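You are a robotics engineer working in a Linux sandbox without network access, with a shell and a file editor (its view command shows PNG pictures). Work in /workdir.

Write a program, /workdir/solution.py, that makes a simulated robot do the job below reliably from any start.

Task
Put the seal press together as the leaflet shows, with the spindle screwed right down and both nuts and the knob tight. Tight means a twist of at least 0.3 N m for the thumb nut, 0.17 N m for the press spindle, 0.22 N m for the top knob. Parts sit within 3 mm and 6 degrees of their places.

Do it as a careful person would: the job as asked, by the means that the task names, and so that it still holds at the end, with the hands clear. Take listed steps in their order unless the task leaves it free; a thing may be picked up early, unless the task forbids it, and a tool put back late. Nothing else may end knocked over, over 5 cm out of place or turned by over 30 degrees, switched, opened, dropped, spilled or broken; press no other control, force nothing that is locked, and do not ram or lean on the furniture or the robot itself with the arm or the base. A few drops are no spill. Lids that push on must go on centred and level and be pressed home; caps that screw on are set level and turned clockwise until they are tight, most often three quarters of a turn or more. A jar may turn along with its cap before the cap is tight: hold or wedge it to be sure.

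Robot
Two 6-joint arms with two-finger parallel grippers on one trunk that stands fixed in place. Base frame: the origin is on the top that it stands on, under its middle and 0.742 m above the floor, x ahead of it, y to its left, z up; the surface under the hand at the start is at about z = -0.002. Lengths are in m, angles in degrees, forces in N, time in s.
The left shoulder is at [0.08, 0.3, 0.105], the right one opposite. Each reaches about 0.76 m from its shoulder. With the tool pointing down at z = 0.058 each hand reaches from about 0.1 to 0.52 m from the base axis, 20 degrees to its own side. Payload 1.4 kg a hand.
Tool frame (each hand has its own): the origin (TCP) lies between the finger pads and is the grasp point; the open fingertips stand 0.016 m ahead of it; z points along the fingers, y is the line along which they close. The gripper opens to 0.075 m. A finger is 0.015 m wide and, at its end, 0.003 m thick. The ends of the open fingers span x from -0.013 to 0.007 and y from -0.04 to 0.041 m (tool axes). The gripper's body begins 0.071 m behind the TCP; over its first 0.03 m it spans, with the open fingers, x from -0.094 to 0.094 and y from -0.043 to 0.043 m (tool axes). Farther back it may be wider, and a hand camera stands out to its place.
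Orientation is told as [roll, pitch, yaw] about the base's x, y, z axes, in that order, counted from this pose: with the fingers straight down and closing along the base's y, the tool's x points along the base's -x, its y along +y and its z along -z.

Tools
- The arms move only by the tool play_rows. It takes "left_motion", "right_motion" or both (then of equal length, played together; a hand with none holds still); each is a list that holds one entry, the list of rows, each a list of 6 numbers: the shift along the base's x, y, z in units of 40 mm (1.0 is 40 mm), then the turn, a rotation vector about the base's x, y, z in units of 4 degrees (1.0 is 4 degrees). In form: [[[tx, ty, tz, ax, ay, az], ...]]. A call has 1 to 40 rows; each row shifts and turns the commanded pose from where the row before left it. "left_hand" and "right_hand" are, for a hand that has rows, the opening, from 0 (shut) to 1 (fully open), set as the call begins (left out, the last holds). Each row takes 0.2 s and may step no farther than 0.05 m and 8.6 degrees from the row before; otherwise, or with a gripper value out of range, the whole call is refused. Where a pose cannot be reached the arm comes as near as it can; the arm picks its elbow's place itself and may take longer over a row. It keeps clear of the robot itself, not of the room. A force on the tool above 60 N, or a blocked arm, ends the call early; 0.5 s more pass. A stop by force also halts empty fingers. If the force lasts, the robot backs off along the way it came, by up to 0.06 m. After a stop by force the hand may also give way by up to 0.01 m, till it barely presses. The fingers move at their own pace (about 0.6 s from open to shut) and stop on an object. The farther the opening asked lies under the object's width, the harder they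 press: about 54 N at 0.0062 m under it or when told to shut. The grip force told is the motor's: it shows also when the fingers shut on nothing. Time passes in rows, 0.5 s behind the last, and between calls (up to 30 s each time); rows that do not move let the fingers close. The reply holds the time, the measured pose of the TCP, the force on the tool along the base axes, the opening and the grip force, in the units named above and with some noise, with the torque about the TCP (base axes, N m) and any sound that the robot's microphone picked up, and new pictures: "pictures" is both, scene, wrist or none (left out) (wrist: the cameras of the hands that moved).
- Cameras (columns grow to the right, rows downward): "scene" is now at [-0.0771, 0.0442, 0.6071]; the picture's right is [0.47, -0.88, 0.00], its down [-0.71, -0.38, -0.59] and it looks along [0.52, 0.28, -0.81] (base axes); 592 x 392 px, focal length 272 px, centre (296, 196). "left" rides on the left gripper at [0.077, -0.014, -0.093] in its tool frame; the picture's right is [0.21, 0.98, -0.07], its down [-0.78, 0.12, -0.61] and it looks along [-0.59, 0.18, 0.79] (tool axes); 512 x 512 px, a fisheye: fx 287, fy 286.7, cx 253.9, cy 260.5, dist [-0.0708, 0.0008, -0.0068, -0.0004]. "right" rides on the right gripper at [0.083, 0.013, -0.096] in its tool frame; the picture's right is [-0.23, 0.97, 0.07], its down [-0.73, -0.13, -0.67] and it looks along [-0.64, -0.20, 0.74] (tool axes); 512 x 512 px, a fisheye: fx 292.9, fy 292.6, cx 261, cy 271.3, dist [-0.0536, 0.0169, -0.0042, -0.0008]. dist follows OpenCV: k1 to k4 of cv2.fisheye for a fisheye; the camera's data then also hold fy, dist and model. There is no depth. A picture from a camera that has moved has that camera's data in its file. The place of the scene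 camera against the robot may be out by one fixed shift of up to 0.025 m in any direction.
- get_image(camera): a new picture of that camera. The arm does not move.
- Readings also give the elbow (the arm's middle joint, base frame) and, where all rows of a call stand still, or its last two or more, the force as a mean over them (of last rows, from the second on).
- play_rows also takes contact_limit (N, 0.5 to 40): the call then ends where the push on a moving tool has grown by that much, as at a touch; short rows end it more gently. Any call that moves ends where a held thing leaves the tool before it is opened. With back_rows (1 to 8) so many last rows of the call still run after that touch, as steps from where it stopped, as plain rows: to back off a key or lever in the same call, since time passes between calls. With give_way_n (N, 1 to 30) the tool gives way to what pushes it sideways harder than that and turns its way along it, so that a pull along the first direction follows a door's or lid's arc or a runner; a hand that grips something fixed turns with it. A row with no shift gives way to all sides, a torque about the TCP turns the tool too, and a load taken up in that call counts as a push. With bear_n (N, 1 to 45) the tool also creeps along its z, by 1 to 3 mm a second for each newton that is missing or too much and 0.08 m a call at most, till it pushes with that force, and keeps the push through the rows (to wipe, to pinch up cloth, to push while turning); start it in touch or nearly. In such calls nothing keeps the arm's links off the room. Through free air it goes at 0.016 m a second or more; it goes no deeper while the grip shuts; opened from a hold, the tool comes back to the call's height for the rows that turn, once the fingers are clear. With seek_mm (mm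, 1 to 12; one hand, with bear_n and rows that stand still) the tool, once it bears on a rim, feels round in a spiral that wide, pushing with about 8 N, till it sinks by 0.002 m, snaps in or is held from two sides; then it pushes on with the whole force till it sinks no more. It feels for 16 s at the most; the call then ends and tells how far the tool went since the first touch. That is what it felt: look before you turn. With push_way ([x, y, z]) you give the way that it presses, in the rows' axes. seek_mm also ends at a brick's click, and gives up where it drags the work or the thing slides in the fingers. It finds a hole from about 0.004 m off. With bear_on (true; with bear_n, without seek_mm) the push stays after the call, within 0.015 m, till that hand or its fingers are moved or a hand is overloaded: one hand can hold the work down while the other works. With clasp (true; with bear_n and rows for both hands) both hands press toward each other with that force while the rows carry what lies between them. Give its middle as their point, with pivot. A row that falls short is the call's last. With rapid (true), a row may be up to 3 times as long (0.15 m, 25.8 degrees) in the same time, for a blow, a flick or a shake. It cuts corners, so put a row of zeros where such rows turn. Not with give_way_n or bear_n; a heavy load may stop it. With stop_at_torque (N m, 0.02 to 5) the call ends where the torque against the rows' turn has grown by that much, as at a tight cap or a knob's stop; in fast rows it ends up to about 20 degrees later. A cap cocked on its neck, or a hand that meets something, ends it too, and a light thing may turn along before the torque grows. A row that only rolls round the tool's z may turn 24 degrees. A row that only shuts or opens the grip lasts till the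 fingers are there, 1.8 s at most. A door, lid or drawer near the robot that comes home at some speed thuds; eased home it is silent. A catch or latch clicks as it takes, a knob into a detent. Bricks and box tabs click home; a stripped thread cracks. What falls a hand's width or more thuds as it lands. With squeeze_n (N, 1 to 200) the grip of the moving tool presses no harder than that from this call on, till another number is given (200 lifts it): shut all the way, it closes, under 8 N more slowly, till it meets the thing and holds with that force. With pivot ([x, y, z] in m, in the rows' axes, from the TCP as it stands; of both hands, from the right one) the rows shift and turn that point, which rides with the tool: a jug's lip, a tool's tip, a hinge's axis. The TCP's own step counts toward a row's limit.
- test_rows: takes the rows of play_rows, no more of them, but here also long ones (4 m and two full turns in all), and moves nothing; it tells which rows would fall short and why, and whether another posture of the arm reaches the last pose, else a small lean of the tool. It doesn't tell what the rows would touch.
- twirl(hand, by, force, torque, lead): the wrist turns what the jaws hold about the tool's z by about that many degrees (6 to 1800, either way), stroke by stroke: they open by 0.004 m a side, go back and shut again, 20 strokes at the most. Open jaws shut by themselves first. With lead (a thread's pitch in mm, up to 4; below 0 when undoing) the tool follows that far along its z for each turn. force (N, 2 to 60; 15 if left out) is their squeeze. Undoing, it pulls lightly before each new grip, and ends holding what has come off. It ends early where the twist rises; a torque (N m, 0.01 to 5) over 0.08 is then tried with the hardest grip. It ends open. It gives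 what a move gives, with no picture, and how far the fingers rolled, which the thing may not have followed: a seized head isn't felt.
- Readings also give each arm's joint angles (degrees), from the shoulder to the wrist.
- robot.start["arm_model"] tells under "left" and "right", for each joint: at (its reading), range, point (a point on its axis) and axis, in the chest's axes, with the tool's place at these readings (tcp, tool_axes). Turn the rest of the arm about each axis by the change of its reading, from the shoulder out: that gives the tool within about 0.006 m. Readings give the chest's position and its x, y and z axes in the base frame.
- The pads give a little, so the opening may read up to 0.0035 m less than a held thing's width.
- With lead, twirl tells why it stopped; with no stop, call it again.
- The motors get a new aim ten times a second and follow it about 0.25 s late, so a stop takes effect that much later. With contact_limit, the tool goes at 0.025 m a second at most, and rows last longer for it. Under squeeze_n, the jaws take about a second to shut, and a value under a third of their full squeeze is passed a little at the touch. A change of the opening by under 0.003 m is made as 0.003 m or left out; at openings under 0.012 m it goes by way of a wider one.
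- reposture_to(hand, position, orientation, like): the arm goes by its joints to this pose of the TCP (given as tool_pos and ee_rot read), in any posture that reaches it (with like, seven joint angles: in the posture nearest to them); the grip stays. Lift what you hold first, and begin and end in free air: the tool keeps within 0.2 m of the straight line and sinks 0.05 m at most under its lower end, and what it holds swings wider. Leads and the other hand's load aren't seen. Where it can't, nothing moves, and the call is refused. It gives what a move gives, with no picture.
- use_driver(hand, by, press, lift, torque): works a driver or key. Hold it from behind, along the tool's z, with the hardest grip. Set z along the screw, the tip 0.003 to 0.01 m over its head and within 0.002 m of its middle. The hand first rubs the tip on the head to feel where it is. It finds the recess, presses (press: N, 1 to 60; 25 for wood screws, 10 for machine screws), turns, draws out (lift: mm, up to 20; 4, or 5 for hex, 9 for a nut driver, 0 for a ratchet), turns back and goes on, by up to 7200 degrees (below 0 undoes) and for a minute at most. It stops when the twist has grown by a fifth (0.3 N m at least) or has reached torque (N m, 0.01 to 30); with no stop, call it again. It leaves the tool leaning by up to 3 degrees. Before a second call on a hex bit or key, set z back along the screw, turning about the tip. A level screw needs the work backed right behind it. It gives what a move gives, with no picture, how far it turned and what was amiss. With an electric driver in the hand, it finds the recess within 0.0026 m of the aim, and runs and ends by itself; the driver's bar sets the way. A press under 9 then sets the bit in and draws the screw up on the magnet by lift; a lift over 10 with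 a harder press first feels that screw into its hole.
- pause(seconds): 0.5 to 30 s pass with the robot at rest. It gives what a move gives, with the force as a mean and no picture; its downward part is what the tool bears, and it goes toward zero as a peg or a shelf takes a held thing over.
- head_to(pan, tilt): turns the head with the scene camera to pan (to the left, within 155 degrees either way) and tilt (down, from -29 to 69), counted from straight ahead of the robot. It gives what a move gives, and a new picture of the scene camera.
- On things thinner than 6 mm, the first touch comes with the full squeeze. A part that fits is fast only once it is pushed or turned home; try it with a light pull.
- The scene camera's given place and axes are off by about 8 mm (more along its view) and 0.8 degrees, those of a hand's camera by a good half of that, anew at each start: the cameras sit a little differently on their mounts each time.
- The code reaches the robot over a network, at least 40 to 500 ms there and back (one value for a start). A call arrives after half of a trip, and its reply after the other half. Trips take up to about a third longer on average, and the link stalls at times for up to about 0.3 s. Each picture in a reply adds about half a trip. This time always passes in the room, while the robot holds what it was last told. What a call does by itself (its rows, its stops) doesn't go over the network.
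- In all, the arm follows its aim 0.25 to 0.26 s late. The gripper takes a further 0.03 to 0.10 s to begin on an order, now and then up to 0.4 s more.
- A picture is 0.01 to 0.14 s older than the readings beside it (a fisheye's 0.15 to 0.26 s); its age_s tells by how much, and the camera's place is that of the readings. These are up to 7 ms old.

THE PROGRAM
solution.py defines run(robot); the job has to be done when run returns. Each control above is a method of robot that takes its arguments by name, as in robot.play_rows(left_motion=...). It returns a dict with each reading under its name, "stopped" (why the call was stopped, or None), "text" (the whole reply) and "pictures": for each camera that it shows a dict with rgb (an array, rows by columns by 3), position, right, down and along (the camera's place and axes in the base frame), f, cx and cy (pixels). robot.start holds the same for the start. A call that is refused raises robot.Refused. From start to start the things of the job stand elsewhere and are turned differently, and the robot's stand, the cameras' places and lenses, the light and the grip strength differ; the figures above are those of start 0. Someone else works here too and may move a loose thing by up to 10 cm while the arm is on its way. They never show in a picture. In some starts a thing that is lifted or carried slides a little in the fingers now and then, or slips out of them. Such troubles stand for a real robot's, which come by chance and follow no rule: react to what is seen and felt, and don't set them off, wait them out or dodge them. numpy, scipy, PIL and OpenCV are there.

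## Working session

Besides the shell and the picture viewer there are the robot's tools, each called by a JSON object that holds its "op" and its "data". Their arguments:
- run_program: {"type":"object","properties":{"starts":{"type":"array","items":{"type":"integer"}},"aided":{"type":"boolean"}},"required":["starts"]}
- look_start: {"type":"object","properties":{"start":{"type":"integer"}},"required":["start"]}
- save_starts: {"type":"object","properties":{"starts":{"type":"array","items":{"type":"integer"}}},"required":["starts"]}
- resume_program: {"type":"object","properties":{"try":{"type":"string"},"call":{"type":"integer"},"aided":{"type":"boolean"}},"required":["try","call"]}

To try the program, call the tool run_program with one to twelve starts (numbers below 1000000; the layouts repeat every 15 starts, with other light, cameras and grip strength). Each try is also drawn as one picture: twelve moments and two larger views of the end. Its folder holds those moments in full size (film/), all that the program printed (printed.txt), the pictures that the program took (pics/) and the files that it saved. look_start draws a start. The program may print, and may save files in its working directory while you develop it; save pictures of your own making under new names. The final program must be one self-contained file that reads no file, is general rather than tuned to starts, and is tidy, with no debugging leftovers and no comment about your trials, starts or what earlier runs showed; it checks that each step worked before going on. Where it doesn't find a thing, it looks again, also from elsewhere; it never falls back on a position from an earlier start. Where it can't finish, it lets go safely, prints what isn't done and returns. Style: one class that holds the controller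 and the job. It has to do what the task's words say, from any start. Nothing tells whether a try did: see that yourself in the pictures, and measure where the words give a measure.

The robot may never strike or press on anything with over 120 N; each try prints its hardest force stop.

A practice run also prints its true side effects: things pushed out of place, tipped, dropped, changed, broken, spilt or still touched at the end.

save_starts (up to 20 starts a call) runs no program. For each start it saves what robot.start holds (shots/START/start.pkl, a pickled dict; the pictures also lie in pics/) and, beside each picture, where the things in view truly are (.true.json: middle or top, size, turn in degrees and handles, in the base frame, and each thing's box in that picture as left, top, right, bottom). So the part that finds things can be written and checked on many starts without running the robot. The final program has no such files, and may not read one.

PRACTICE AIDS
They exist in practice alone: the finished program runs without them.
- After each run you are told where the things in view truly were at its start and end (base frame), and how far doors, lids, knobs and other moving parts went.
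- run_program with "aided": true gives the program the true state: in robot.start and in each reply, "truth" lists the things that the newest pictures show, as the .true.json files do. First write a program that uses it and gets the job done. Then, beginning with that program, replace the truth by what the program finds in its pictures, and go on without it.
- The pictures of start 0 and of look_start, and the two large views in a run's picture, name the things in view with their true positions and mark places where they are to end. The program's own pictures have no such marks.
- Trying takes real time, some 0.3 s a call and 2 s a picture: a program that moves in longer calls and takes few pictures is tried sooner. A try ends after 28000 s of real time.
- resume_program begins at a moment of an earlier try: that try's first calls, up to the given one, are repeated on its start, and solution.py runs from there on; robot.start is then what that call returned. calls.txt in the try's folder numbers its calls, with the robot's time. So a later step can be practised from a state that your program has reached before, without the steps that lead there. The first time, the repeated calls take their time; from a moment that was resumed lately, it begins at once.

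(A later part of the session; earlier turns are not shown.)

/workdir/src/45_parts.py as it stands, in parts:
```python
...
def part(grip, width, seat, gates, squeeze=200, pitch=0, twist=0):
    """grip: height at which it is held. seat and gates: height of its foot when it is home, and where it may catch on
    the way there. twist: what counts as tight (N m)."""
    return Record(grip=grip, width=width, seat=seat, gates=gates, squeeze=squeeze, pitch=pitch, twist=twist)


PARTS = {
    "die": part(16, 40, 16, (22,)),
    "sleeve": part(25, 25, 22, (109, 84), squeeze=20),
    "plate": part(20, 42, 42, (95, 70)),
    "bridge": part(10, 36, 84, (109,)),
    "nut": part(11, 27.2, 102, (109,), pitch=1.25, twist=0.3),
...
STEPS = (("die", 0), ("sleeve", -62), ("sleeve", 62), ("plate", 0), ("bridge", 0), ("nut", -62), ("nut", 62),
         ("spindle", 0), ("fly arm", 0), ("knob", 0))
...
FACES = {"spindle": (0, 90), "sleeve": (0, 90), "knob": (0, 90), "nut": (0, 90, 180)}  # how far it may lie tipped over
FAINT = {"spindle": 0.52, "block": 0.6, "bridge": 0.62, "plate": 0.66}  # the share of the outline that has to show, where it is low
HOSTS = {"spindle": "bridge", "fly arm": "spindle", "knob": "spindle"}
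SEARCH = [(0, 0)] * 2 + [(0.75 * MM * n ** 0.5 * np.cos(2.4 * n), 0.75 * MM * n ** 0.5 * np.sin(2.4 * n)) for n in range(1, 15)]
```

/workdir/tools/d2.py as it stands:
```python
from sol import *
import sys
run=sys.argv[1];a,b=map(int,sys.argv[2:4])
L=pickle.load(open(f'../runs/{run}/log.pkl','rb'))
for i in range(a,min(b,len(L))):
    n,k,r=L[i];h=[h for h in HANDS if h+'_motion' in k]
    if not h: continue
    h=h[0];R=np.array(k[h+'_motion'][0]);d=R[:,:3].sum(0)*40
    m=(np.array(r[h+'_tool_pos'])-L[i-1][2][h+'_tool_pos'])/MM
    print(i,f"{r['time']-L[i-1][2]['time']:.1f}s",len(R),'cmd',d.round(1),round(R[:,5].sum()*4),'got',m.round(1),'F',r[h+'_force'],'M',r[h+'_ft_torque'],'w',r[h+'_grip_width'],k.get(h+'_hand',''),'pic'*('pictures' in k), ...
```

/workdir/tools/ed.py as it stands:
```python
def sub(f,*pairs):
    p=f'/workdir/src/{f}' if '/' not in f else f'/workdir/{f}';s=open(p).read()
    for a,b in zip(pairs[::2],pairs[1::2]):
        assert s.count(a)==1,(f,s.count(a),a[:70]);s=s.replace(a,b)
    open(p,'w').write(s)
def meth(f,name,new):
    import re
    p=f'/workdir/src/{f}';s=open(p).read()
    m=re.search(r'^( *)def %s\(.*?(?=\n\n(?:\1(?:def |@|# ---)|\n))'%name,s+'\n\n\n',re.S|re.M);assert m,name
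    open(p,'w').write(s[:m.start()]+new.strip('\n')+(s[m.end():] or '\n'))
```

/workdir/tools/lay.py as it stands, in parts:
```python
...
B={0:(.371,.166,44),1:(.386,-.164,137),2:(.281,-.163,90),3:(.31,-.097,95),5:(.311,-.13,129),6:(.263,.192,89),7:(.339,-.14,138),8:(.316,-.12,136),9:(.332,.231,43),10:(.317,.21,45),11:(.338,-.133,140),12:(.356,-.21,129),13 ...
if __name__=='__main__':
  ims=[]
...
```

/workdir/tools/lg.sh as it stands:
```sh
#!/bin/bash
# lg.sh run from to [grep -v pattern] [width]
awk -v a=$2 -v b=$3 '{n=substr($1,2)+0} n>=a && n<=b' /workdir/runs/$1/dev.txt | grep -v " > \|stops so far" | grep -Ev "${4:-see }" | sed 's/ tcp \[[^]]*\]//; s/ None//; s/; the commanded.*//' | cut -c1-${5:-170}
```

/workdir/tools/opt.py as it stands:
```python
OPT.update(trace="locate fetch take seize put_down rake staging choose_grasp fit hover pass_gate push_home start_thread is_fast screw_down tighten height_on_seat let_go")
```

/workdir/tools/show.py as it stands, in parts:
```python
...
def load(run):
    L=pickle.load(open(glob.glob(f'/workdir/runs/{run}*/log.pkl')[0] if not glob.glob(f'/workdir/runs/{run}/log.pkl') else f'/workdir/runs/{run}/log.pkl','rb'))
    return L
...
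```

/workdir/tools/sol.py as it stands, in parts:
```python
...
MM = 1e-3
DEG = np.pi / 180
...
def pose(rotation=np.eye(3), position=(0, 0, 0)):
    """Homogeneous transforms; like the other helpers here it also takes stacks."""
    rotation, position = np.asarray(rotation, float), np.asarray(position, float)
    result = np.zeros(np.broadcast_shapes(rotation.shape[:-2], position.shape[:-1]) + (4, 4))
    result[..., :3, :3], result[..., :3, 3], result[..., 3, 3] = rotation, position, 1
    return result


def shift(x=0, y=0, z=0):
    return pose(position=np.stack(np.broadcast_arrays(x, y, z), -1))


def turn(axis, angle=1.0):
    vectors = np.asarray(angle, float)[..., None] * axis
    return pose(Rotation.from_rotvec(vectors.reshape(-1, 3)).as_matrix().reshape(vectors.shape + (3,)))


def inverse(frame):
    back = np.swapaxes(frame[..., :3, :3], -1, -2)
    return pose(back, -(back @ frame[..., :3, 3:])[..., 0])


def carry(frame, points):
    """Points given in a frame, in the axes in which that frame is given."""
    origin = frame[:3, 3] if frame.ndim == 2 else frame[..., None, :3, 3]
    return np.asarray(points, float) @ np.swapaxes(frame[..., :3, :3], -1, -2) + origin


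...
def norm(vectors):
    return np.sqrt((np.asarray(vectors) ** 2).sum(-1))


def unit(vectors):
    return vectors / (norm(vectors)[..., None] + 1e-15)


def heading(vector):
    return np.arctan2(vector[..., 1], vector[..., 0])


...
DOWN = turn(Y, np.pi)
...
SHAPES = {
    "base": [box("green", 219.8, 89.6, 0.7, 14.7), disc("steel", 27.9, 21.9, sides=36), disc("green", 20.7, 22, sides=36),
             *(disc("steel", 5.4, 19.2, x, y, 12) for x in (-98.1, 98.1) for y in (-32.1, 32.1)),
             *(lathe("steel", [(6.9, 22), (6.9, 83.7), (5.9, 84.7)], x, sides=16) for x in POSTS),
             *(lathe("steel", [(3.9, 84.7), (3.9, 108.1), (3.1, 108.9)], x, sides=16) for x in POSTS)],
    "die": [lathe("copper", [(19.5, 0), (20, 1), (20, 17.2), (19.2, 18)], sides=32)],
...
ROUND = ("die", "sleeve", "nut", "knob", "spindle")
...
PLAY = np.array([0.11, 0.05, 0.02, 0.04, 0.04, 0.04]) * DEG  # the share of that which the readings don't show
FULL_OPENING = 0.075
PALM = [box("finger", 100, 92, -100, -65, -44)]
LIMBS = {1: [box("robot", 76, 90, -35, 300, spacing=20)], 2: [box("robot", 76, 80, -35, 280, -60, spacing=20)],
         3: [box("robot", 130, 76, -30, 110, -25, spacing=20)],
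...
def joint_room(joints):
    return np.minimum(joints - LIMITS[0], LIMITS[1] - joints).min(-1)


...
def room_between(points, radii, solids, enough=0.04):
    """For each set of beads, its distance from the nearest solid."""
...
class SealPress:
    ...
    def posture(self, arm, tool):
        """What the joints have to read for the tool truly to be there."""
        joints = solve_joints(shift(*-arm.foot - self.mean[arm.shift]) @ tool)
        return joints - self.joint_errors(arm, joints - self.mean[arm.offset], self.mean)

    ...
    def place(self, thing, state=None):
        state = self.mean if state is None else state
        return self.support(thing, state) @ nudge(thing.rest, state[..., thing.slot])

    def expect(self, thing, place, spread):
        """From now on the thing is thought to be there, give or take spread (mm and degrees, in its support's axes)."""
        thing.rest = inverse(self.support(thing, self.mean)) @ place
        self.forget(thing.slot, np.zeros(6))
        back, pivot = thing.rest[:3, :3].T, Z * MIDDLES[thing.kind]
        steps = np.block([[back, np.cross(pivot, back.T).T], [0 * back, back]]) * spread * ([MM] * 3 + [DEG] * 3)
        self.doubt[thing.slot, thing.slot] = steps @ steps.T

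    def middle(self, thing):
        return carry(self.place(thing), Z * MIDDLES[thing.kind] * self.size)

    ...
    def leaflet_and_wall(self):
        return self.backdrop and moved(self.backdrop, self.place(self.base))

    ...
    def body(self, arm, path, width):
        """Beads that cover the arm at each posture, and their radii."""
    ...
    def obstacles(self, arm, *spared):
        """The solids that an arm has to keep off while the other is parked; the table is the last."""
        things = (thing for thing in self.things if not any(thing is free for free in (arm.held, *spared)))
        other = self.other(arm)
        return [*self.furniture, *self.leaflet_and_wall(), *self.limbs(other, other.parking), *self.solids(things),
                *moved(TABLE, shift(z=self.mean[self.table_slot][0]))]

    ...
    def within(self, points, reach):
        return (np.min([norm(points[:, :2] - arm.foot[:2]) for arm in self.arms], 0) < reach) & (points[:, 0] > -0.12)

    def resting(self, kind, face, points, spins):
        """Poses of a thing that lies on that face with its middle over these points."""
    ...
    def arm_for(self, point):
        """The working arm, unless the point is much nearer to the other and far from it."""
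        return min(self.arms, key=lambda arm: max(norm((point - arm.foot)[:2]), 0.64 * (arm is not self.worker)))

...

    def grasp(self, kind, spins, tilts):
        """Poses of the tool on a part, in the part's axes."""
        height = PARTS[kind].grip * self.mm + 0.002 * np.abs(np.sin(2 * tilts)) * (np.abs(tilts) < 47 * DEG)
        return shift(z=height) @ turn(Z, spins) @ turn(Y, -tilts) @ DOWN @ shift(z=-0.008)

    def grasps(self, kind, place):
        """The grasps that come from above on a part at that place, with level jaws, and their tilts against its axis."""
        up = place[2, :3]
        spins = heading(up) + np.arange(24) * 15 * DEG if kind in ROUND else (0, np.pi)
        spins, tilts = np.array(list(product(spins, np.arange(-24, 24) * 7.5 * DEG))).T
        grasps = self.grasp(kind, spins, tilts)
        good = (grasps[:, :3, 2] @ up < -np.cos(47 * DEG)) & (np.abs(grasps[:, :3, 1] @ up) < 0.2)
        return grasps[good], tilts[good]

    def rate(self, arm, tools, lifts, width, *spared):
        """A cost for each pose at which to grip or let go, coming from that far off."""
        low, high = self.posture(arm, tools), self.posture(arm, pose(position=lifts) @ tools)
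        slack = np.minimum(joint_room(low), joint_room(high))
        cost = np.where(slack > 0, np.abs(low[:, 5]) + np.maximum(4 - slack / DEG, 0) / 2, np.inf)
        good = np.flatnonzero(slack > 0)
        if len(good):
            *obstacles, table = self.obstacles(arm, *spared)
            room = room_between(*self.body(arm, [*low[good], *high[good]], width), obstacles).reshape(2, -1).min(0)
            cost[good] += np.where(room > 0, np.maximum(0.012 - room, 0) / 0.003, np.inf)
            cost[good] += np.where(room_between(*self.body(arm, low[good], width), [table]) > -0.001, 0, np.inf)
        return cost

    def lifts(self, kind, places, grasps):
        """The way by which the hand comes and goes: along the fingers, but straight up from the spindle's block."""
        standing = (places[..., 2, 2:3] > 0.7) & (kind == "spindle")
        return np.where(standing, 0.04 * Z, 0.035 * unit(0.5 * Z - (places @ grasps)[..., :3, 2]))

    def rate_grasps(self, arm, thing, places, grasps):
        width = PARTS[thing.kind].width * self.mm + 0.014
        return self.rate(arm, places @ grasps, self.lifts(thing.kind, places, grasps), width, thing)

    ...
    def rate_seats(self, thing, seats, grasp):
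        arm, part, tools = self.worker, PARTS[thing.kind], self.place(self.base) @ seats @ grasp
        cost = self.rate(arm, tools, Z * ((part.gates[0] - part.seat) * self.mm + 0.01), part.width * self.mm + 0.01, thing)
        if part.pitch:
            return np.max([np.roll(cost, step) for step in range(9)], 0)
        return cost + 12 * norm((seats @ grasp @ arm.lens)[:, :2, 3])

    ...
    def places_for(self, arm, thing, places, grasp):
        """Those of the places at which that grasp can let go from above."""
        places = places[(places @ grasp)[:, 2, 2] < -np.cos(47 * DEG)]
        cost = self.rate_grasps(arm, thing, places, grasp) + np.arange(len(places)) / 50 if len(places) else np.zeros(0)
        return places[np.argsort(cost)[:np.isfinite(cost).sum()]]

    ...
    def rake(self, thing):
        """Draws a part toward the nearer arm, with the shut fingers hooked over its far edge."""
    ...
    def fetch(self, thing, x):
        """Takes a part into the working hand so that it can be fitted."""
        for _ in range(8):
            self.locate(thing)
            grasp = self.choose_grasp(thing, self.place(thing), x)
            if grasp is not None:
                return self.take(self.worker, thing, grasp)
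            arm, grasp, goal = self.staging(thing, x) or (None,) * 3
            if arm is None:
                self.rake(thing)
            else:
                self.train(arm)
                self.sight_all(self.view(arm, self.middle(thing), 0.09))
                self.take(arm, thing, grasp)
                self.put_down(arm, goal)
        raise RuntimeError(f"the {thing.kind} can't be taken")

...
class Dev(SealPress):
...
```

View /workdir/tmp/a.png

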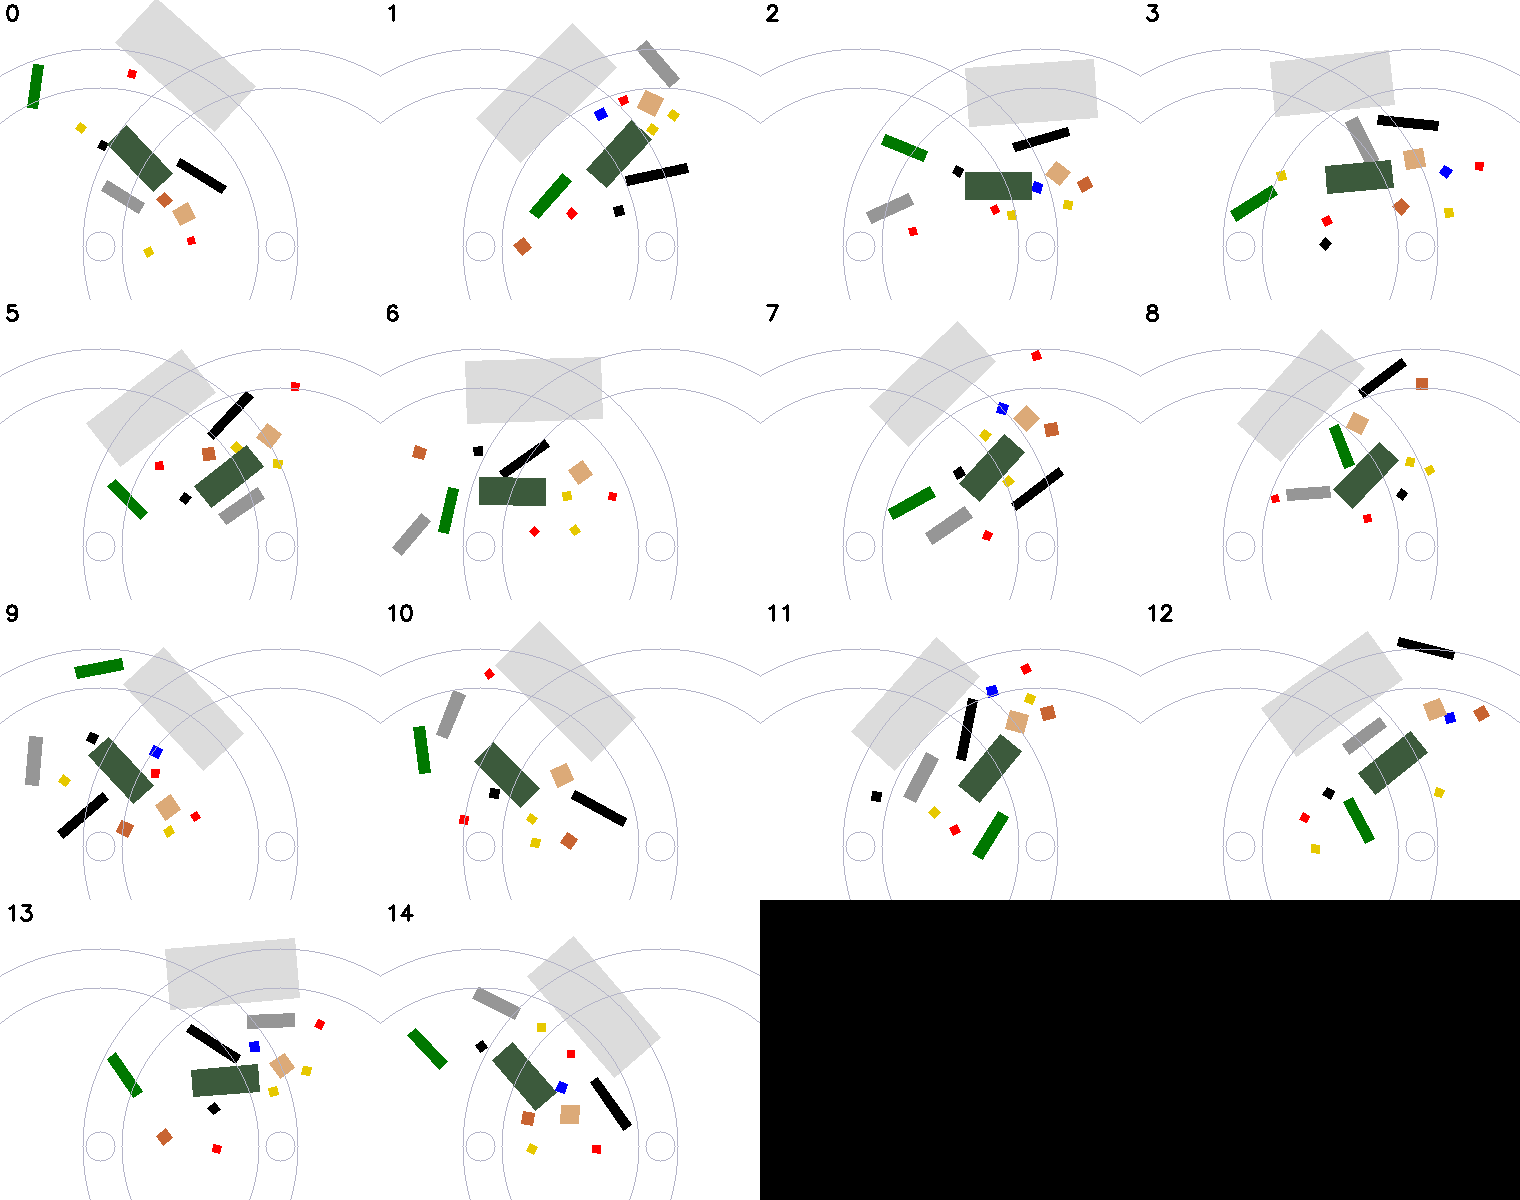

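```bash
cd /workdir/tools && grep -h "TEXT" ../runs/018_start*/dev.txt | sed 's/.*TEXT//' | cut -c1-110 | sed 's/[0-9.]\+/N/g' | sort | uniq -c | sort -rn | head -12; ./lg.sh 018_start36 195 240 "see (base|sleeve|nut|die|plate|knob|fly|block|spindle|cand)" 200 | head -14; python3 d2.py 018_start36 204 228 | cut -c1-130
```

```text
      1  ['heard: thud']
      1  ["right hand out of reach approached as far as the arm can: row N (row N: the arm can't take that pose from t
      1  ["left hand out of reach approached as far as the arm can: row N (row N: the arm would meet the robot's body;
[195 328s]    see bridge OK sc 0.88 sh 1.00 len 903 d 0.18 chi 2 [1.3 -1.6 0.1 -1. -0.3 0.1] err [2.1 4.7 4.2] true [0.198 0.405 0.004] yaw 167.0 tilt 0
[197 331s]    see bridge OK sc 0.88 sh 1.00 len 933 d 0.17 chi 1 [0.4 -0.3 0.5 -0.8 -0.1 0.1] err [1.8 4.8 4.5] true [0.198 0.405 0.004] yaw 167.0 tilt 0
[200 336s]   < seize w 33.9 F [0.2 -0.3 0.0] M [-0.03 -0.02 0.04] part [226.4 69.5 2.1] tilt [-1. -0.7] yaw 77.0 [0.198 0.406 0.004] yaw 167.0 tilt 0
[202 339s]   see bridge held OK sc 0.82 sh 0.79 len 775 d 0.15 chi 1 [-0.4 -0.3 -0.4 -0.8 -0.1 0.3] err [1.2 3.9 5.1] true [0.2 0.407 0.038] yaw 167.0 tilt 0
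[202 339s]  < take w 33.9 F [0.6 0.2 -5.4] M [-0.01 -0.07 0.02] part [226.8 68.2 38.3] tilt [-1.3 -0.6] yaw 77.0 [0.2 0.407 0.038] yaw 167.0 tilt 0
[202 339s] < fetch w 33.9 F [0.6 0.2 -5.4] M [-0.01 -0.07 0.02] part [226.8 68.2 38.3] tilt [-1.3 -0.6] yaw 77.0 [0.2 0.407 0.038] yaw 167.0 tilt 0
[204 344s]  see bridge held OK sc 0.60 sh 0.78 len 644 d 0.15 chi 0 [-0.2 -0.2 -0.3 -0.3 0.2 -0.1] err [2.2 3.3 3.8] true [0.259 0.189 0.118] yaw 89.0 tilt 0
[206 347s]    see bridge held OK sc 0.60 sh 0.78 len 673 d 0.15 chi 0 [-0.1 -0.2 0. -0.6 0. 0.1] err [1.2 2.2 3.8] true [0.264 0.192 0.109] yaw 90.0 tilt 1
[208 350s]    see bridge held OK sc 0.61 sh 0.80 len 661 d 0.15 chi 0 [-0. -0.1 -0.1 -0.4 -0. -0.] err [1.6 3.6 3.3] true [0.263 0.189 0.111] yaw 89.0 tilt 0
[209 352s]   < hover w 33.9 F [-0.1 1.7 -2.0] M [0.04 -0.01 0.01] part [-0.1 0.5 113.6] tilt [0.2 -0.1] yaw 0.1 [0.262 0.192 0.111] yaw 90.0 tilt 0
[214 357s]  < pass_gate w 33.9 F [0.5 -0.6 -0.1] M [0.06 0.04 -0.02] part [-0.2 0.1 104.6] tilt [0.3 -0.1] yaw -0.2 [0.262 0.191 0.103] yaw 89.0 tilt 0
[225 374s] !!! TROUBLE the bridge does not go home @ step>fit>push_home
[228 383s]  < hover w 33.9 F [-0.7 -0.2 -0.8] M [0.06 0.07 -0.06] part [237.6 -102.6 9.7] tilt [-0.1 -0.1] yaw 120.9 [0.362 0.418 0.012] yaw -150.0 tilt 3
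[237 394s]  < let_go w 46.1 F [0.3 0.9 -2.5] M [0.04 -0.02 -0.04]
204 1.0s 1 cmd [0. 0. 0.] 0 got [ 0.9 -0.2 -1.1] F [-1.7, 0.3, -2.5] M [0.06, 0.01, 0.04] w 0.0339  pic yaw -90.1 []
205 2.1s 5 cmd [ 3.7  2.  -8.2] 0 got [ 4.4  2.5 -8.5] F [0.4, -0.2, -1.4] M [0.06, -0.01, 0.04] w 0.0339   yaw -89.6 []
206 1.0s 1 cmd [0. 0. 0.] 0 got [-0.2 -0.5 -0.3] F [-1.9, 1.1, -2.2] M [0.05, 0.01, 0.04] w 0.0339  pic yaw -89.7 []
207 1.9s 4 cmd [-1.6 -0.8  1.4] 0 got [-0.8 -1.3  1.6] F [-0.3, 1.3, -0.6] M [0.06, 0.02, 0.05] w 0.0339   yaw -90.0 []
208 1.0s 1 cmd [0. 0. 0.] 0 got [ 0.2 -0.5 -0.1] F [0.8, 0.0, -0.9] M [0.03, -0.03, 0.05] w 0.0339  pic yaw -90.2 []
209 1.9s 4 cmd [-0.8  1.3  0.1] 0 got [-1.4  1.8  0.5] F [-0.1, 1.7, -2.0] M [0.04, -0.01, 0.01] w 0.0339   yaw -89.9 []
210 1.1s 1 cmd [-0.   0.  -1.9] 0 got [ 0.6 -0.2 -0.8] F [0.7, 0.1, -0.5] M [0.04, -0.02, 0.07] w 0.0339   yaw -90.0 []
211 0.9s 1 cmd [-0.   0.  -1.9] 0 got [ 0.1  0.2 -2.4] F [0.8, 0.1, -0.6] M [0.04, -0.01, 0.04] w 0.0339   yaw -90.0 []
212 1.1s 1 cmd [-0.   0.  -1.9] 0 got [-0.5  0.  -2.5] F [1.2, -0.8, -0.7] M [0.05, -0.01, 0.04] w 0.0339   yaw -90.1 []
213 1.0s 1 cmd [-0.   0.  -1.9] 0 got [ 0.1  0.5 -1.8] F [-0.1, -0.4, -0.8] M [0.05, -0.02, 0.03] w 0.0339   yaw -90.1 []
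214 1.0s 1 cmd [-0.   0.  -1.9] 0 got [ 0.1 -0.6 -1.1] F [0.5, -0.6, -0.1] M [0.06, 0.04, -0.02] w 0.0339   yaw -90.2 []
215 1.0s 1 cmd [-0.   0.  -4.8] 0 got [-0.1  0.3 -3.8] F [-0.2, 0.7, 2.0] M [-0.16, 0.02, 0.04] w 0.0339   yaw -90.1 []
216 1.2s 2 cmd [-0.1  0.  -5.6] 0 got [ 0.   0.4 -4. ] F [0.5, -0.6, 7.3] M [-0.56, 0.03, 0.07] w 0.0341   yaw -90.1 []
217 2.6s 9 cmd [-0.7  1.7  2.2] 2 got [0.8 0.8 0.1] F [-0.6, -0.2, 4.4] M [-0.37, -0.03, -0.1] w 0.0339   yaw -90.0 []
218 1.0s 1 cmd [ 0.5 -0.4 -1.9] 0 got [-0.2  0.  -0.4] F [0.9, -1.0, 9.8] M [-0.67, 0.02, -0.04] w 0.0339   yaw -90.0 []
219 2.5s 9 cmd [-0.5  0.5  0.8] 0 got [-0.6 -0.4 -3.1] F [2.6, -1.6, -0.9] M [0.02, 0.0, -0.04] w 0.0339   yaw -89.9 []
220 1.1s 1 cmd [ 0.4 -0.4 -6.4] 0 got [ 0.1  0.2 -2.9] F [2.0, -3.0, 7.3] M [0.3, 0.04, -0.04] w 0.0339   yaw -89.7 []
221 2.6s 9 cmd [-0.5  0.4  2.2] 0 got [ 0.3  0.2 -0.5] F [2.2, -5.3, 2.5] M [0.44, 0.02, -0.08] w 0.0339   yaw -89.7 []
222 1.0s 1 cmd [-0.3  0.2  0. ] 0 got [0. 0. 0.] F [1.3, -5.4, 2.4] M [0.44, -0.02, -0.1] w 0.0339   yaw -89.7 []
223 1.0s 1 cmd [ 0.7 -0.6 -0.7] 0 got [-0.1 -0.2  0.1] F [1.8, -2.8, 2.1] M [0.32, 0.04, -0.04] w 0.0339   yaw -89.7 []
224 1.0s 1 cmd [-0.1  0.1 -3.4] 0 got [ 0.2  0.2 -1.9] F [-0.5, -2.6, 5.8] M [0.39, 0.05, -0.04] w 0.0341   yaw -89.7 []
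225 2.6s 9 cmd [-0.5  0.4  1.7] 0 got [-0.1  0.1  0. ] F [2.2, -4.9, 1.6] M [0.47, 0.0, -0.1] w 0.0339   yaw -89.8 []
226 1.8s 4 cmd [-2.1  1.6 33.3] 0 got [-1.3  0.5 30.4] F [0.1, -0.5, -4.1] M [-0.04, -0.04, -0.04] w 0.0339   yaw -89.7 []
227 5.4s 21 cmd [102.6 227.9 -91.6] 119 got [ 99.9 230.  -88.9] F [0.1, 0.7, -0.6] M [0.0, 0.04, -0.01] w 0.0339   yaw 30.5 []
```

```bash
cd /workdir/tools && ./lg.sh 018_start38 195 226 "see " 200 | tail -5;  ./lg.sh 018_start40 100 137 "see " 200 | tail -8; ./lg.sh 018_start31 585 612 "see " 200 | tail -7; for s in 30 31 32 33 36 38 39 40; do grep "< push_home" ../runs/018_start$s/dev.txt | sed 's/.*F \[[^ ]* [^ ]* \([^ ]*\)\].*part \[[^ ]* [^ ]* \([^ ]*\)\].*/\2 (\1)/' | tr '\n' ' '; echo; done
```

```text
[205 355s]  < take w 33.1 F [-8.0 -4.8 -3.6] M [-0.01 -0.06 0.08] part [-12.2 -137.8 37.9] tilt [-0.2 0.2] yaw -114.6 [0.413 -0.037 0.036] yaw 21.0 tilt 0
[205 355s] < fetch w 33.1 F [-8.0 -4.8 -3.6] M [-0.01 -0.06 0.08] part [-12.2 -137.8 37.9] tilt [-0.2 0.2] yaw -114.6 [0.413 -0.037 0.036] yaw 21.0 tilt 0
[212 369s]   < hover w 33.1 F [-0.1 0.1 -0.7] M [0.01 0.07 0.01] part [0.9 -0.1 113.3] tilt [-0.2 -0.] yaw -179.7 [0.315 -0.12 0.106] yaw -44.0 tilt 0
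[217 374s]  < pass_gate w 33.1 F [1.1 1.0 -0.5] M [0.01 0.03 0.03] part [2.1 -0.2 101.7] tilt [-0.3 -0.1] yaw -179.9 [0.314 -0.12 0.095] yaw -45.0 tilt 0
[225 389s] !!! TROUBLE the bridge does not go home @ step>fit>push_home
[102 156s]   < seize w 24.1 F [-1.3 -0.5 1.2] M [0.0 -0.02 0.06] part [277.9 -198.1 -0.2] tilt [-0.2 0.2] yaw -44.5 [0.658 0.267 0.018] yaw 40.0 tilt 1
[104 159s]  < take w 24.1 F [9.5 -0.7 0.6] M [0.01 -0.06 -0.09] part [274.8 -195.8 40.8] tilt [-5.1 4.7] yaw -44.3 [0.648 0.266 0.052] yaw 40.0 tilt 1
[104 159s] < fetch w 24.1 F [9.5 -0.7 0.6] M [0.01 -0.06 -0.09] part [274.8 -195.8 40.8] tilt [-5.1 4.7] yaw -44.3 [0.648 0.266 0.052] yaw 40.0 tilt 1
[112 171s]   < hover w 24.1 F [-0.9 -0.5 1.4] M [-0.02 0.05 -0.07] part [62.2 1.1 111.8] tilt [-0.1 -0.3] yaw -45.0 [0.362 0.255 0.124] yaw 39.0 tilt 6
[116 175s]  < pass_gate w 24.1 F [2.9 -0.7 1.5] M [-0.02 0.03 -0.04] part [62.3 1.8 105.1] tilt [-0.1 -0.2] yaw -44.9 [0.361 0.255 0.117] yaw 39.0 tilt 6
[118 177s]   < hover w 24.1 F [-1.1 0.5 0.3] M [0.01 0.03 -0.07] part [62.6 0.1 89.2] tilt [-0. 0.3] yaw -45.0 [0.362 0.255 0.101] yaw 39.0 tilt 6
[126 185s]  < pass_gate w 24.1 F [1.7 -0.1 1.6] M [0.01 0.07 -0.03] part [61.9 -0.3 80.4] tilt [-0. 0.2] yaw -45.0 [0.363 0.255 0.092] yaw 39.0 tilt 6
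[136 200s] !!! TROUBLE the sleeve does not go home @ step>fit>push_home
[585 1268s]  < pass_gate w 27.4 F [4.8 0.7 -2.2] M [-0.07 -0.01 0.02] part [1.7 -0.4 138.4] tilt [-0.2 -0.1] yaw -41.2 [0.385 -0.163 0.159] yaw -84.0 tilt 0
[590 1277s]   < hover w 27.4 F [5.5 -0.1 -4.0] M [-0.08 -0.01 0.04] part [0.4 -0.1 139.3] tilt [0. 0.3] yaw -41.5 [0.385 -0.164 0.16] yaw -85.0 tilt 0
[595 1283s]  < pass_gate w 27.4 F [3.9 0.1 -3.1] M [-0.09 0.06 0.03] part [1. -1.1 131.1] tilt [-0.3 0.5] yaw -41.7 [0.386 -0.163 0.15] yaw -85.0 tilt 1
[611 1308s] !!! TROUBLE the fly arm does not go home @ step>fit>push_home
16.6 (6.9) 22.4 (9.6) 22.7 (7.0) 41.3 (3.0) 84.3 (5.2) 128.3 (6.1) 
16. (6.7) 22.3 (7.5) 23.3 (6.4) 42.5 (3.2) 84.1 (7.3) 128.4 (0.0) 
17.5 (12.9) 22.5 (9.3) 22.3 (11.6) 43. (6.8) 84.3 (4.0) 127.5 (4.8) 
16.4 (10.7) 22.4 (6.4) 23.3 (6.0) 42.3 (3.4) 84. (3.4) 127.6 (6.1) 
17.5 (10.7) 22.6 (13.8) 22.9 (7.8) 42.3 (7.5) 85.2 (6.2) 127.5 (6.6) 
16.5 (10.6) 22.8 (4.6) 23.4 (4.8) 41.2 (7.3) 85.8 (6.0) 127.2 (6.4) 
16.5 (12.6) 23.1 (11.8) 21.7 (10.7) 41.2 (7.3) 85.1 (7.9) 127.7 (8.6) 
16.2 (9.8) 23.4 (7.4) 22.8 (11.9) 42.5 (7.3) 84.8 (3.9) 127.3 (7.4) 
```

```bash
cd /workdir/tools && ./lg.sh 018_start31 312 336 "see (base|sleeve|die|plate|bridge|knob|fly|block|spindle|cand)" 170 | head -14; python3 d2.py 018_start31 317 326 | cut -c1-150; grep -h -B3 "TEXT.*reach" ../runs/018_start4[01]/dev.txt | cut -c1-330
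```

```text
[312 624s]  < tighten (-0.7854,True) w 40.6 F [3.9 1.1 0.9] M [0.0 -0.05 0.03] [0.434 -0.209 0.116] yaw -84.0 tilt 0
[313 626s] < screw_down w 40.6 F [-6.1 -1.9 -3.3] M [0.07 -0.06 -0.04] [0.434 -0.209 0.116] yaw -84.0 tilt 0
[315 629s]  see nut OK sc 0.92 sh 1.00 len 186 d 0.15 chi 1 [-0.6 0. -2. -0.1 0.2 -0.7] err [0.7 0.8 -2.1] true [0.434 -0.209 0.116] yaw -84.0 tilt 0
[315 629s] < height_on_seat -0.0014 w 74.5 F [5.0 0.9 2.0] M [-0.07 0.03 -0.01] [0.434 -0.209 0.116] yaw -84.0 tilt 0
[315 629s] === MARK nut cpu 47 wall 645
[315 629s] k 1.0654 table [-1.26] base [387. -162.15 -1.96] 136.36
[315 629s] right off [0.11 -0.32 -0.08 1.44 -1.6 1.52] shift [7.49 3.96 -1.49] give [0.03 0.09 0.45 0.13] play [-0.01 -0.02 -0.04 -0.01 -0.01 0.03] mount [-0.22 -1.07 5.8
[315 629s] < height_on_seat w 74.5 F [5.0 0.9 2.0] M [-0.07 0.03 -0.01] [0.516 -0.345 0.008] yaw -39.0 tilt 0
[317 633s]   FOUND nut True face 0 sc 0.98 col 0.72 len 159 chi 0 [515. -345. 10.] err [-1. -0.2 -0.9] true [0.516 -0.345 0.008] yaw -39.0 tilt 0
[317 633s]  < locate w 74.5 F [-6.5 0.2 -1.5] M [-0.05 0.04 0.03] [0.516 -0.345 0.008] yaw -39.0 tilt 0
[317 633s]  < choose_grasp [-0. 0. 19.7] w 74.5 F [-6.5 0.2 -1.5] M [-0.05 0.04 0.03] [0.516 -0.345 0.008] yaw -39.0 tilt 0
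[320 644s]    see nut OK sc 0.97 sh 1.00 len 191 d 0.15 chi 0 [0.2 -1.2 -0.3 -0.2 -0. -0.5] err [-0.9 -0.9 -1.] true [0.516 -0.345 0.008] yaw -39.0 tilt 0
[322 647s]    see nut OK sc 0.92 sh 1.00 len 202 d 0.15 chi 0 [0.1 -0.3 -0.7 -0.2 0.1 -0.3] err [-0.9 -1. -1.2] true [0.516 -0.345 0.008] yaw -39.0 tilt 0
[324 651s] !!! TROUBLE the fingers met something at the nut @ step>fetch>take>seize
317 1.2s 1 cmd [0. 0. 0.] 0 got [ 0.5  0.2 -0.4] F [-6.5, 0.2, -1.5] M [-0.05, 0.04, 0.03] w 0.0745  pic yaw -3.9 []
318 7.3s 14 cmd [ -8.1  -0.1 -45.9] -54 got [ -4.2   0.8 -44.8] F [-5.7, 1.3, -2.2] M [0.04, -0.07, 0.06] w 0.0745 1.0  yaw -58.4 []
319 2.0s 5 cmd [ 3.9 -0.4 -0.8] 0 got [-0.1  2.4 -3.3] F [3.1, -0.1, -0.5] M [0.05, 0.06, 0.0] w 0.0745   yaw -58.5 []
320 1.2s 1 cmd [0. 0. 0.] 0 got [ 0.2 -0.1  0. ] F [1.6, -0.4, -0.3] M [0.02, 0.08, 0.05] w 0.0745  pic yaw -58.5 []
321 2.2s 5 cmd [  1.1  -3.3 -10. ] 0 got [  0.3  -2.7 -10.1] F [0.6, 0.8, -1.2] M [0.05, 0.01, -0.01] w 0.0745   yaw -58.4 [-39.0]
322 1.2s 1 cmd [0. 0. 0.] 0 got [ 0.8 -0.3  0.7] F [2.4, -0.6, -1.2] M [0.02, 0.0, 0.04] w 0.0745  pic yaw -58.5 [-39.0]
323 1.7s 1 cmd [0. 0. 0.] 0 got [ 0.3 -0.5 -0.1] F [-1.2, 0.9, -1.0] M [0.03, 0.06, 0.03] w 0.0426 0.5728480038213408  yaw -58.5 [-39.0]
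324 2.0s 5 cmd [  1.    0.5 -21. ] 0 got [  1.8  -1.  -17.4] F [3.4, 0.0, 1.0] M [0.01, 0.03, 0.02] w 0.0426   yaw -58.7 [-39.0]
325 1.3s 1 cmd [0. 0. 0.] 0 got [-0.8 -0.1 -2.9] F [1.6, 0.5, -0.1] M [0.0, 0.03, 0.01] w 0.0546 0.728  yaw -58.8 [-39.0]
[339 528s]  > take left nut [-0. 0. 19.]
[339 528s]   > seize left nut [-0. 0. 19.]
[342 534s]    see nut OK sc 0.98 sh 1.00 len 152 d 0.17 chi 0 [-0.5 -0.9 0.9 -0.1 0. 0.] err [-2.8 -1.6 1.2] true [0.091 0.115 0.004] yaw -99.0 tilt 0
[343 535s]    TEXT ["left hand out of reach approached as far as the arm can: row 1 (row 1: the arm would meet the robot's body; short by 0.01 m and 3.0 degrees)"]
--
[244 385s] > screw_down nut
[277 486s]  STOPPED play_rows stopped in row 9 (right hand): the torque grew by the amount asked; the commanded pose is now the measured one
[278 487s]  > tighten nut [392.6 -175.8 123.7] 0.7062 arr(47,) 0.3650
[287 497s]   TEXT ["right hand out of reach approached as far as the arm can: row 1 (row 1: the arm can't take that pose from this posture; short by 0.0 m and 5.0 degrees)"]
```

```bash
cd /workdir && rm -rf tmp/src_ctx6 && cp -r src tmp/src_ctx6 && cd tools && python3 - <<'E'
from sol import *
j=Dev.__new__(Dev);j.__dict__.update(pickle.load(open('../runs/018_start37/mark_0092_recovered.pkl','rb'))[1]);j.reply={}
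t=[t for t in j.kit if t.kind=='sleeve' and not t.fitted][0];a=j.worker
p=j.place(t);print(j.middle(t),j.mean[a.offset]/DEG,j.mean[a.shift]/MM)
g,ti=j.grasps('sleeve',p)
lo=j.posture(a,p@g);hi=j.posture(a,pose(position=j.lifts('sleeve',p,g))@p@g)
s=np.minimum(joint_room(lo),joint_room(hi))
for i in np.argsort(-s)[:6]:
    ob=j.obstacles(a,t);r=[room_between(*j.body(a,[lo[i],hi[i]],.04),[o]).min() for o in ob]
    print(ti[i]/DEG,lo[i]/DEG,hi[i]/DEG,[(ob[k].paint,round(r[k]/MM)) for k in np.argsort(r)[:2]])
print([ (o.corners.mean(0)) for o in j.leaflet_and_wall()])
E
```

```text
[ 0.71 -0.29  0.03] [ 0.2  -0.19 -0.49 -2.49 -1.86  2.37] [-8.87  2.41 -0.32]
45.0 [ 1.15 71.18 22.89 43.36 -0.1  -0.55] [ 1.24 60.7  36.55 40.18 -0.16 -0.49] [('wood', 1), ('table', 19)]
-37.5 [ 12.67  81.15  13.96  98.31 -34.75 -74.66] [ 13.88  78.66  13.96 101.68 -34.51 -73.19] [('wood', -17), ('table', -7)]
-22.5 [-7.9  78.58 13.96 98.74 22.9  64.67] [ -8.59  75.97  13.96 101.61  22.8   63.94] [('wood', -18), ('table', -17)]
-7.499999999999999 [ 0.57 77.42 13.96 98.83  2.07 -0.29] [  0.56  74.86  13.96 101.39   2.07  -0.3 ] [('table', -29), ('wood', -20)]
-7.499999999999999 [  1.93  77.39  13.96  98.72   0.28 -13.82] [  1.98  74.83  13.96 101.28   0.29 -13.77] [('table', -29), ('wood', -20)]
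-7.499999999999999 [-0.78 77.36 13.96 98.61  3.85 13.25] [ -0.84  74.79  13.96 101.18   3.84  13.19] [('table', -29), ('wood', -20)]
[array([0.62, 0.05, 0.07]), array([1.31, 0.91, 0.7 ])]
```

```bash
cd /workdir/tools && cat > /tmp/e1.py <<'E'
from ed import *
F='70_job.py'
meth(F,'grasp','''
    def grasp(self, kind, spins, tilts):
        """Poses of the tool on a part, in the part's axes. The fingers reach farther round a part that they take from its side."""
        sideways = np.abs(tilts) > STEEPEST
        height = PARTS[kind].grip * self.mm + 0.002 * np.abs(np.sin(2 * tilts)) * ~sideways
        return shift(z=height) @ turn(Z, spins) @ turn(Y, -tilts) @ DOWN @ shift(z=np.where(sideways, -0.005, -0.008))
''')
sub(F,"@ up < -np.cos(47 * DEG))","@ up < -np.cos(STEEPEST))","[:, 2, 2] < -np.cos(47 * DEG)]","[:, 2, 2] < -np.cos(STEEPEST)]")
sub('40_arm.py',"FULL_OPENING = 0.075\n","FULL_OPENING = 0.075\nSTEEPEST = 47 * DEG  # how far the hand may lean where it grips on the table\n")
sub(F,'''            cost[good] += np.where(room_between(*self.body(arm, low[good], width), [table]) > -0.001, 0, np.inf)
''','''            points, radii = self.body(arm, low[good], width)
            cost[good] += np.where(room_between(points, radii + np.minimum(radii - 0.0025, 0.013), [table]) > 0, 0, np.inf)
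''','''        if part.pitch:
            return np.max(''','''        if thing.kind in CAPS:
            return np.max(''')
sub('45_parts.py','HOSTS = {','CAPS = ("nut", "knob")  # they stay on only once their thread has caught\nHOSTS = {')
meth(F,'rake','''
    def shoves(self, arm, thing):
        """Points at which to push a part and how far, those first that make it easiest to take."""
        place, obstacles, options = self.place(thing), self.obstacles(arm, thing)[:-1], []
        rim = np.vstack([part.points[::6] for part in SHAPES[thing.kind]]) * self.size
        grasps, tilts = self.grasps(thing.kind, place)
        grasps = grasps[::5] if len(grasps) > 100 else grasps
        if thing.kind in ROUND:
            levers = [(0, way) for way in (self.place(self.base) @ turn(Z, np.arange(12) * 30 * DEG))[:, :3, 0]]
        else:
            levers = [(end, side * place[:3, axis]) for end, axis in ((-1, 1), (1, 1), (0, 1), (0, 0)) for side in (-1, 1)]
        for (end, way), length in product(levers, (0.04, 0.1 if thing.kind in ROUND else 0.06)):
            steps = np.linspace(0, length, 6) / (1 + abs(end))
            swings = steps * end * (way @ place[:3, 1]) / 0.045
            places = pose(position=steps[:, None] * way) @ place @ turn(Z, swings)
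            room = room_between(carry(places, rim), 0, obstacles)
            if room.min() > min(room[0], 0.003) - 0.003:
                ease = min(self.rate_grasps(arm, thing, places[-1], grasps).min(), 10)
                strain = 60 * max(abs(norm((places[-1, :3, 3] - arm.foot)[:2]) - 0.35), 0.1)
                point = self.middle(thing) + 0.045 * end * place[:3, 0]
                rear = ((carry(place, rim) - point) @ way).min()
                options.append((ease + strain + 20 * length, point + rear * way, length * way))
        return [option[1:] for option in sorted(options, key=lambda option: option[0])]

    def shove(self, thing):
        """Pushes a part over the table, with the fingers as a fork, to where it is easier to take."""
        veers, tilts, rolls, backs, heights = np.array(list(product(
            np.array([-120, -60, -25, 0, 25, 60, 120]) * DEG, np.array([8, 22, 35, 45, 55]) * DEG, np.arange(4) * np.pi / 2,
            (0.012, 0.02, 0.03, 0.045), (0.009, 0.02)[:1 + (self.middle(thing)[2] > 0.019)]))).T
        for arm in sorted(self.arms, key=lambda arm: arm is not self.arm_for(self.middle(thing))):
            for point, push in self.shoves(arm, thing):
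                tips, leans = point - backs[:, None] * unit(push), heading(point - arm.foot) + veers
                tools = (shift(*tips[:, :2].T, self.mean[self.table_slot][0] + heights) @ turn(Z, leans) @ turn(Y, -tilts)
                         @ turn(Z, heading(push) + rolls - leans) @ DOWN @ shift(z=-0.014))
                pushes = push + backs[:, None] * unit(push)
                cost = self.rate(arm, tools, 0.045 * Z, FORK) + 3 * tilts + 2 * np.abs(np.sin(rolls)) + 100 * heights + 30 * backs
                for share in (0.5, 1):
                    good = np.isfinite(cost)
                    cost[good] += self.rate(arm, tools[good], share * pushes[good], FORK, thing) if good.any() else 0
                if np.isfinite(cost).any():
                    tool, push = tools[cost.argmin()], pushes[cost.argmin()]
                    self.travel(arm, self.posture(arm, shift(z=0.045) @ tool), FORK)
                    self.slide(arm, tool, 0.2)
                    self.slide(arm, shift(*push) @ tool, 0.15)
                    return self.rise(arm, 0.045)
        raise RuntimeError(f"the {thing.kind} is out of reach")
''')
sub(F,"self.rake(thing)","self.shove(thing)")
sub('40_arm.py',"FULL_OPENING = 0.075\n","FULL_OPENING = 0.075\nFORK = 0.013  # the opening for pushing a part\n")
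E
python3 /tmp/e1.py 2>&1 || PYTHONPATH=. python3 /tmp/e1.py; cat > mc.py <<'E'
# Monte-Carlo test of the fetch planner with ideal actions:  mc.py seed count [kinds]
from sol import *
import copy
class Done(Exception):pass
class Ideal(SealPress):
    def locate(s,t):pass
    def train(s,a):pass
    def sight_all(s,*a):pass
    def view(s,*a,**k):pass
    def take(s,arm,t,g):s.acts.append(f"take {arm.hand[0]} {np.arccos(-(s.place(t)@g)[2,2].clip(-1,1))/DEG:.0f}/{np.arccos(-g[2,2].clip(-1,1))/DEG:.0f}");s.t=t
    def put_down(s,arm,goal):s.expect(s.t,goal,np.ones(6));s.acts.append(f"put {(s.middle(s.t)[:2]/MM).round()}")
    def travel(s,*a):pass
    def rise(s,*a):pass
    def slide(s,arm,T,*a):s.sl.append(T)
    def shoves(s,arm,t):
        for o in super().shoves(arm,t):s.o=o;yield o
    def shove(s,t):
        s.sl=[];super().shove(t);point,push=s.o;p=s.place(t)
        end=0 if t.kind in ROUND or abs(unit(push)@p[:3,0])>.5 else round((point-s.middle(t))@p[:3,0]/.045)
        st=norm(push)/(1+abs(end));s.expect(t,shift(*st*unit(push))@p@turn(Z,st*end*(unit(push)@p[:3,1])/.045),np.ones(6))
        s.acts.append(f"shove {(push[:2]/MM).round()} e{end} tilt {np.arccos(-s.sl[0][2,2])/DEG:.0f} {'fork' if abs(s.sl[0][:3,1]@unit(push))<.4 else 'flat'}")
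def state(f):
    j=Ideal.__new__(Ideal);j.__dict__.update(pickle.load(open(f,'rb'))[1]);j.acts=[];return j
def go(j,t,x,label):
    t0=time.process_time()
    m=j.middle(t);head=f"{label} {t.kind} face {np.arccos(j.place(t)[2,2].clip(-1,1))/DEG:.0f} at {(m[:2]/MM).round()} b {(carry(inverse(j.place(j.base)),m)[:2]/MM).round()} r {min(norm((m-a.foot)[:2]) for a in j.arms):.2f}"
    try:j.fetch(t,x);r='ok'
    except RuntimeError as e:r='FAIL '+str(e)
    print(r,head,'|',', '.join(j.acts),f'{time.process_time()-t0:.0f}s',flush=True)
def case(seed,kinds):
    R=np.random.default_rng(seed)
    kind=R.choice(kinds);f=R.choice(sorted(glob.glob(f'../runs/018_start*/mark_*_{kind.replace(" ","")}.pkl')));j=state(f)
    kind,x=STEPS[len(j.done)];t=[t for t in j.kit if t.kind==kind and not t.fitted][0]
    face=90 if kind=='spindle' else R.choice([0,0,*FACES.get(kind,(0,))])
    while True:
        near=R.random()<.5
        p=carry(j.place(j.base),[R.uniform(-1,1)*(.16 if near else .45),R.uniform(-1,1)*(.09 if near else .21),0])
        P=j.resting(kind,face,p[None],R.uniform(0,7))[0]
        rim=np.vstack([q.points[::4] for q in SHAPES[kind]])*j.size
        if j.within(p[None],.69)[0] and p[0]>.06 and (np.abs(carry(inverse(j.place(j.base)),p)[:2])>[.12,.05]).any() and room_between(carry(P,rim)[None],0,j.obstacles(j.worker,t)[:-1])[0]>.001:break
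    j.expect(t,P,np.ones(6));return j,t,x,f"#{seed} {f.split('/')[2][-2:]}"
if __name__=='__main__':
    if sys.argv[1].endswith('pkl'):
        for f in sys.argv[1:]:
            j=state(f);kind,x=STEPS[len(j.done)]
            for t in j.kit:
                if t.kind==kind and not t.fitted:j.acts=[];go(j,t,x,f[-30:])
    else:
        for seed in range(int(sys.argv[1]),int(sys.argv[1])+int(sys.argv[2])):go(*case(seed,sys.argv[3].split(',') if len(sys.argv)>3 else list(PARTS)))
E
sed -i 's/ rake / shove /' opt.py; ../build.sh; export OMP_NUM_THREADS=1 OPENBLAS_NUM_THREADS=1; python3 mc.py ../runs/018_start35/mark_0252_recovered.pkl ../runs/018_start37/mark_0092_recovered.pkl ../runs/018_start41/mark_0364_spindle.pkl ../runs/018_start41/mark_0372_recovered.pkl
```

```text
Traceback (most recent call last):
  File "/tmp/e1.py", line 1, in <module>
    from ed import *
ModuleNotFoundError: No module named 'ed'
ok tart35/mark_0252_recovered.pkl nut face 0 at [ 357. -294.] b [-152.   68.] r 0.30 | take r 0/0 0s
FAIL the nut can't be taken tart35/mark_0252_recovered.pkl nut face 90 at [ 411. -158.] b [-80. -59.] r 0.38 | shove [-15.  99.] e0 tilt 22 fork, shove [-25.  31.] e0 tilt 8 fork, shove [ 37. -15.] e0 tilt 8 fork, shove [-37.  15.] e0 tilt 8 fork, shove [ 37. -15.] e0 tilt 8 fork, shove [-37.  15.] e0 tilt 8 fork, shove [ 37. -15.] e0 tilt 8 fork, shove [-37.  15.] e0 tilt 8 fork 4s
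ok tart37/mark_0092_recovered.pkl sleeve face 0 at [ 714. -287.] b [-373. -145.] r 0.65 | shove [-73.  68.] e0 tilt 55 fork, take r 38/38 0s
ok _start41/mark_0364_spindle.pkl spindle face 92 at [ 610. -141.] b [-206. -167.] r 0.57 | take r 28/120, put [ 444. -308.], take r 0/90 0s
ok tart41/mark_0372_recovered.pkl spindle face 90 at [ 604. -138.] b [-200. -166.] r 0.57 | take r 30/120, put [ 444. -308.], take r 0/90 0s
```

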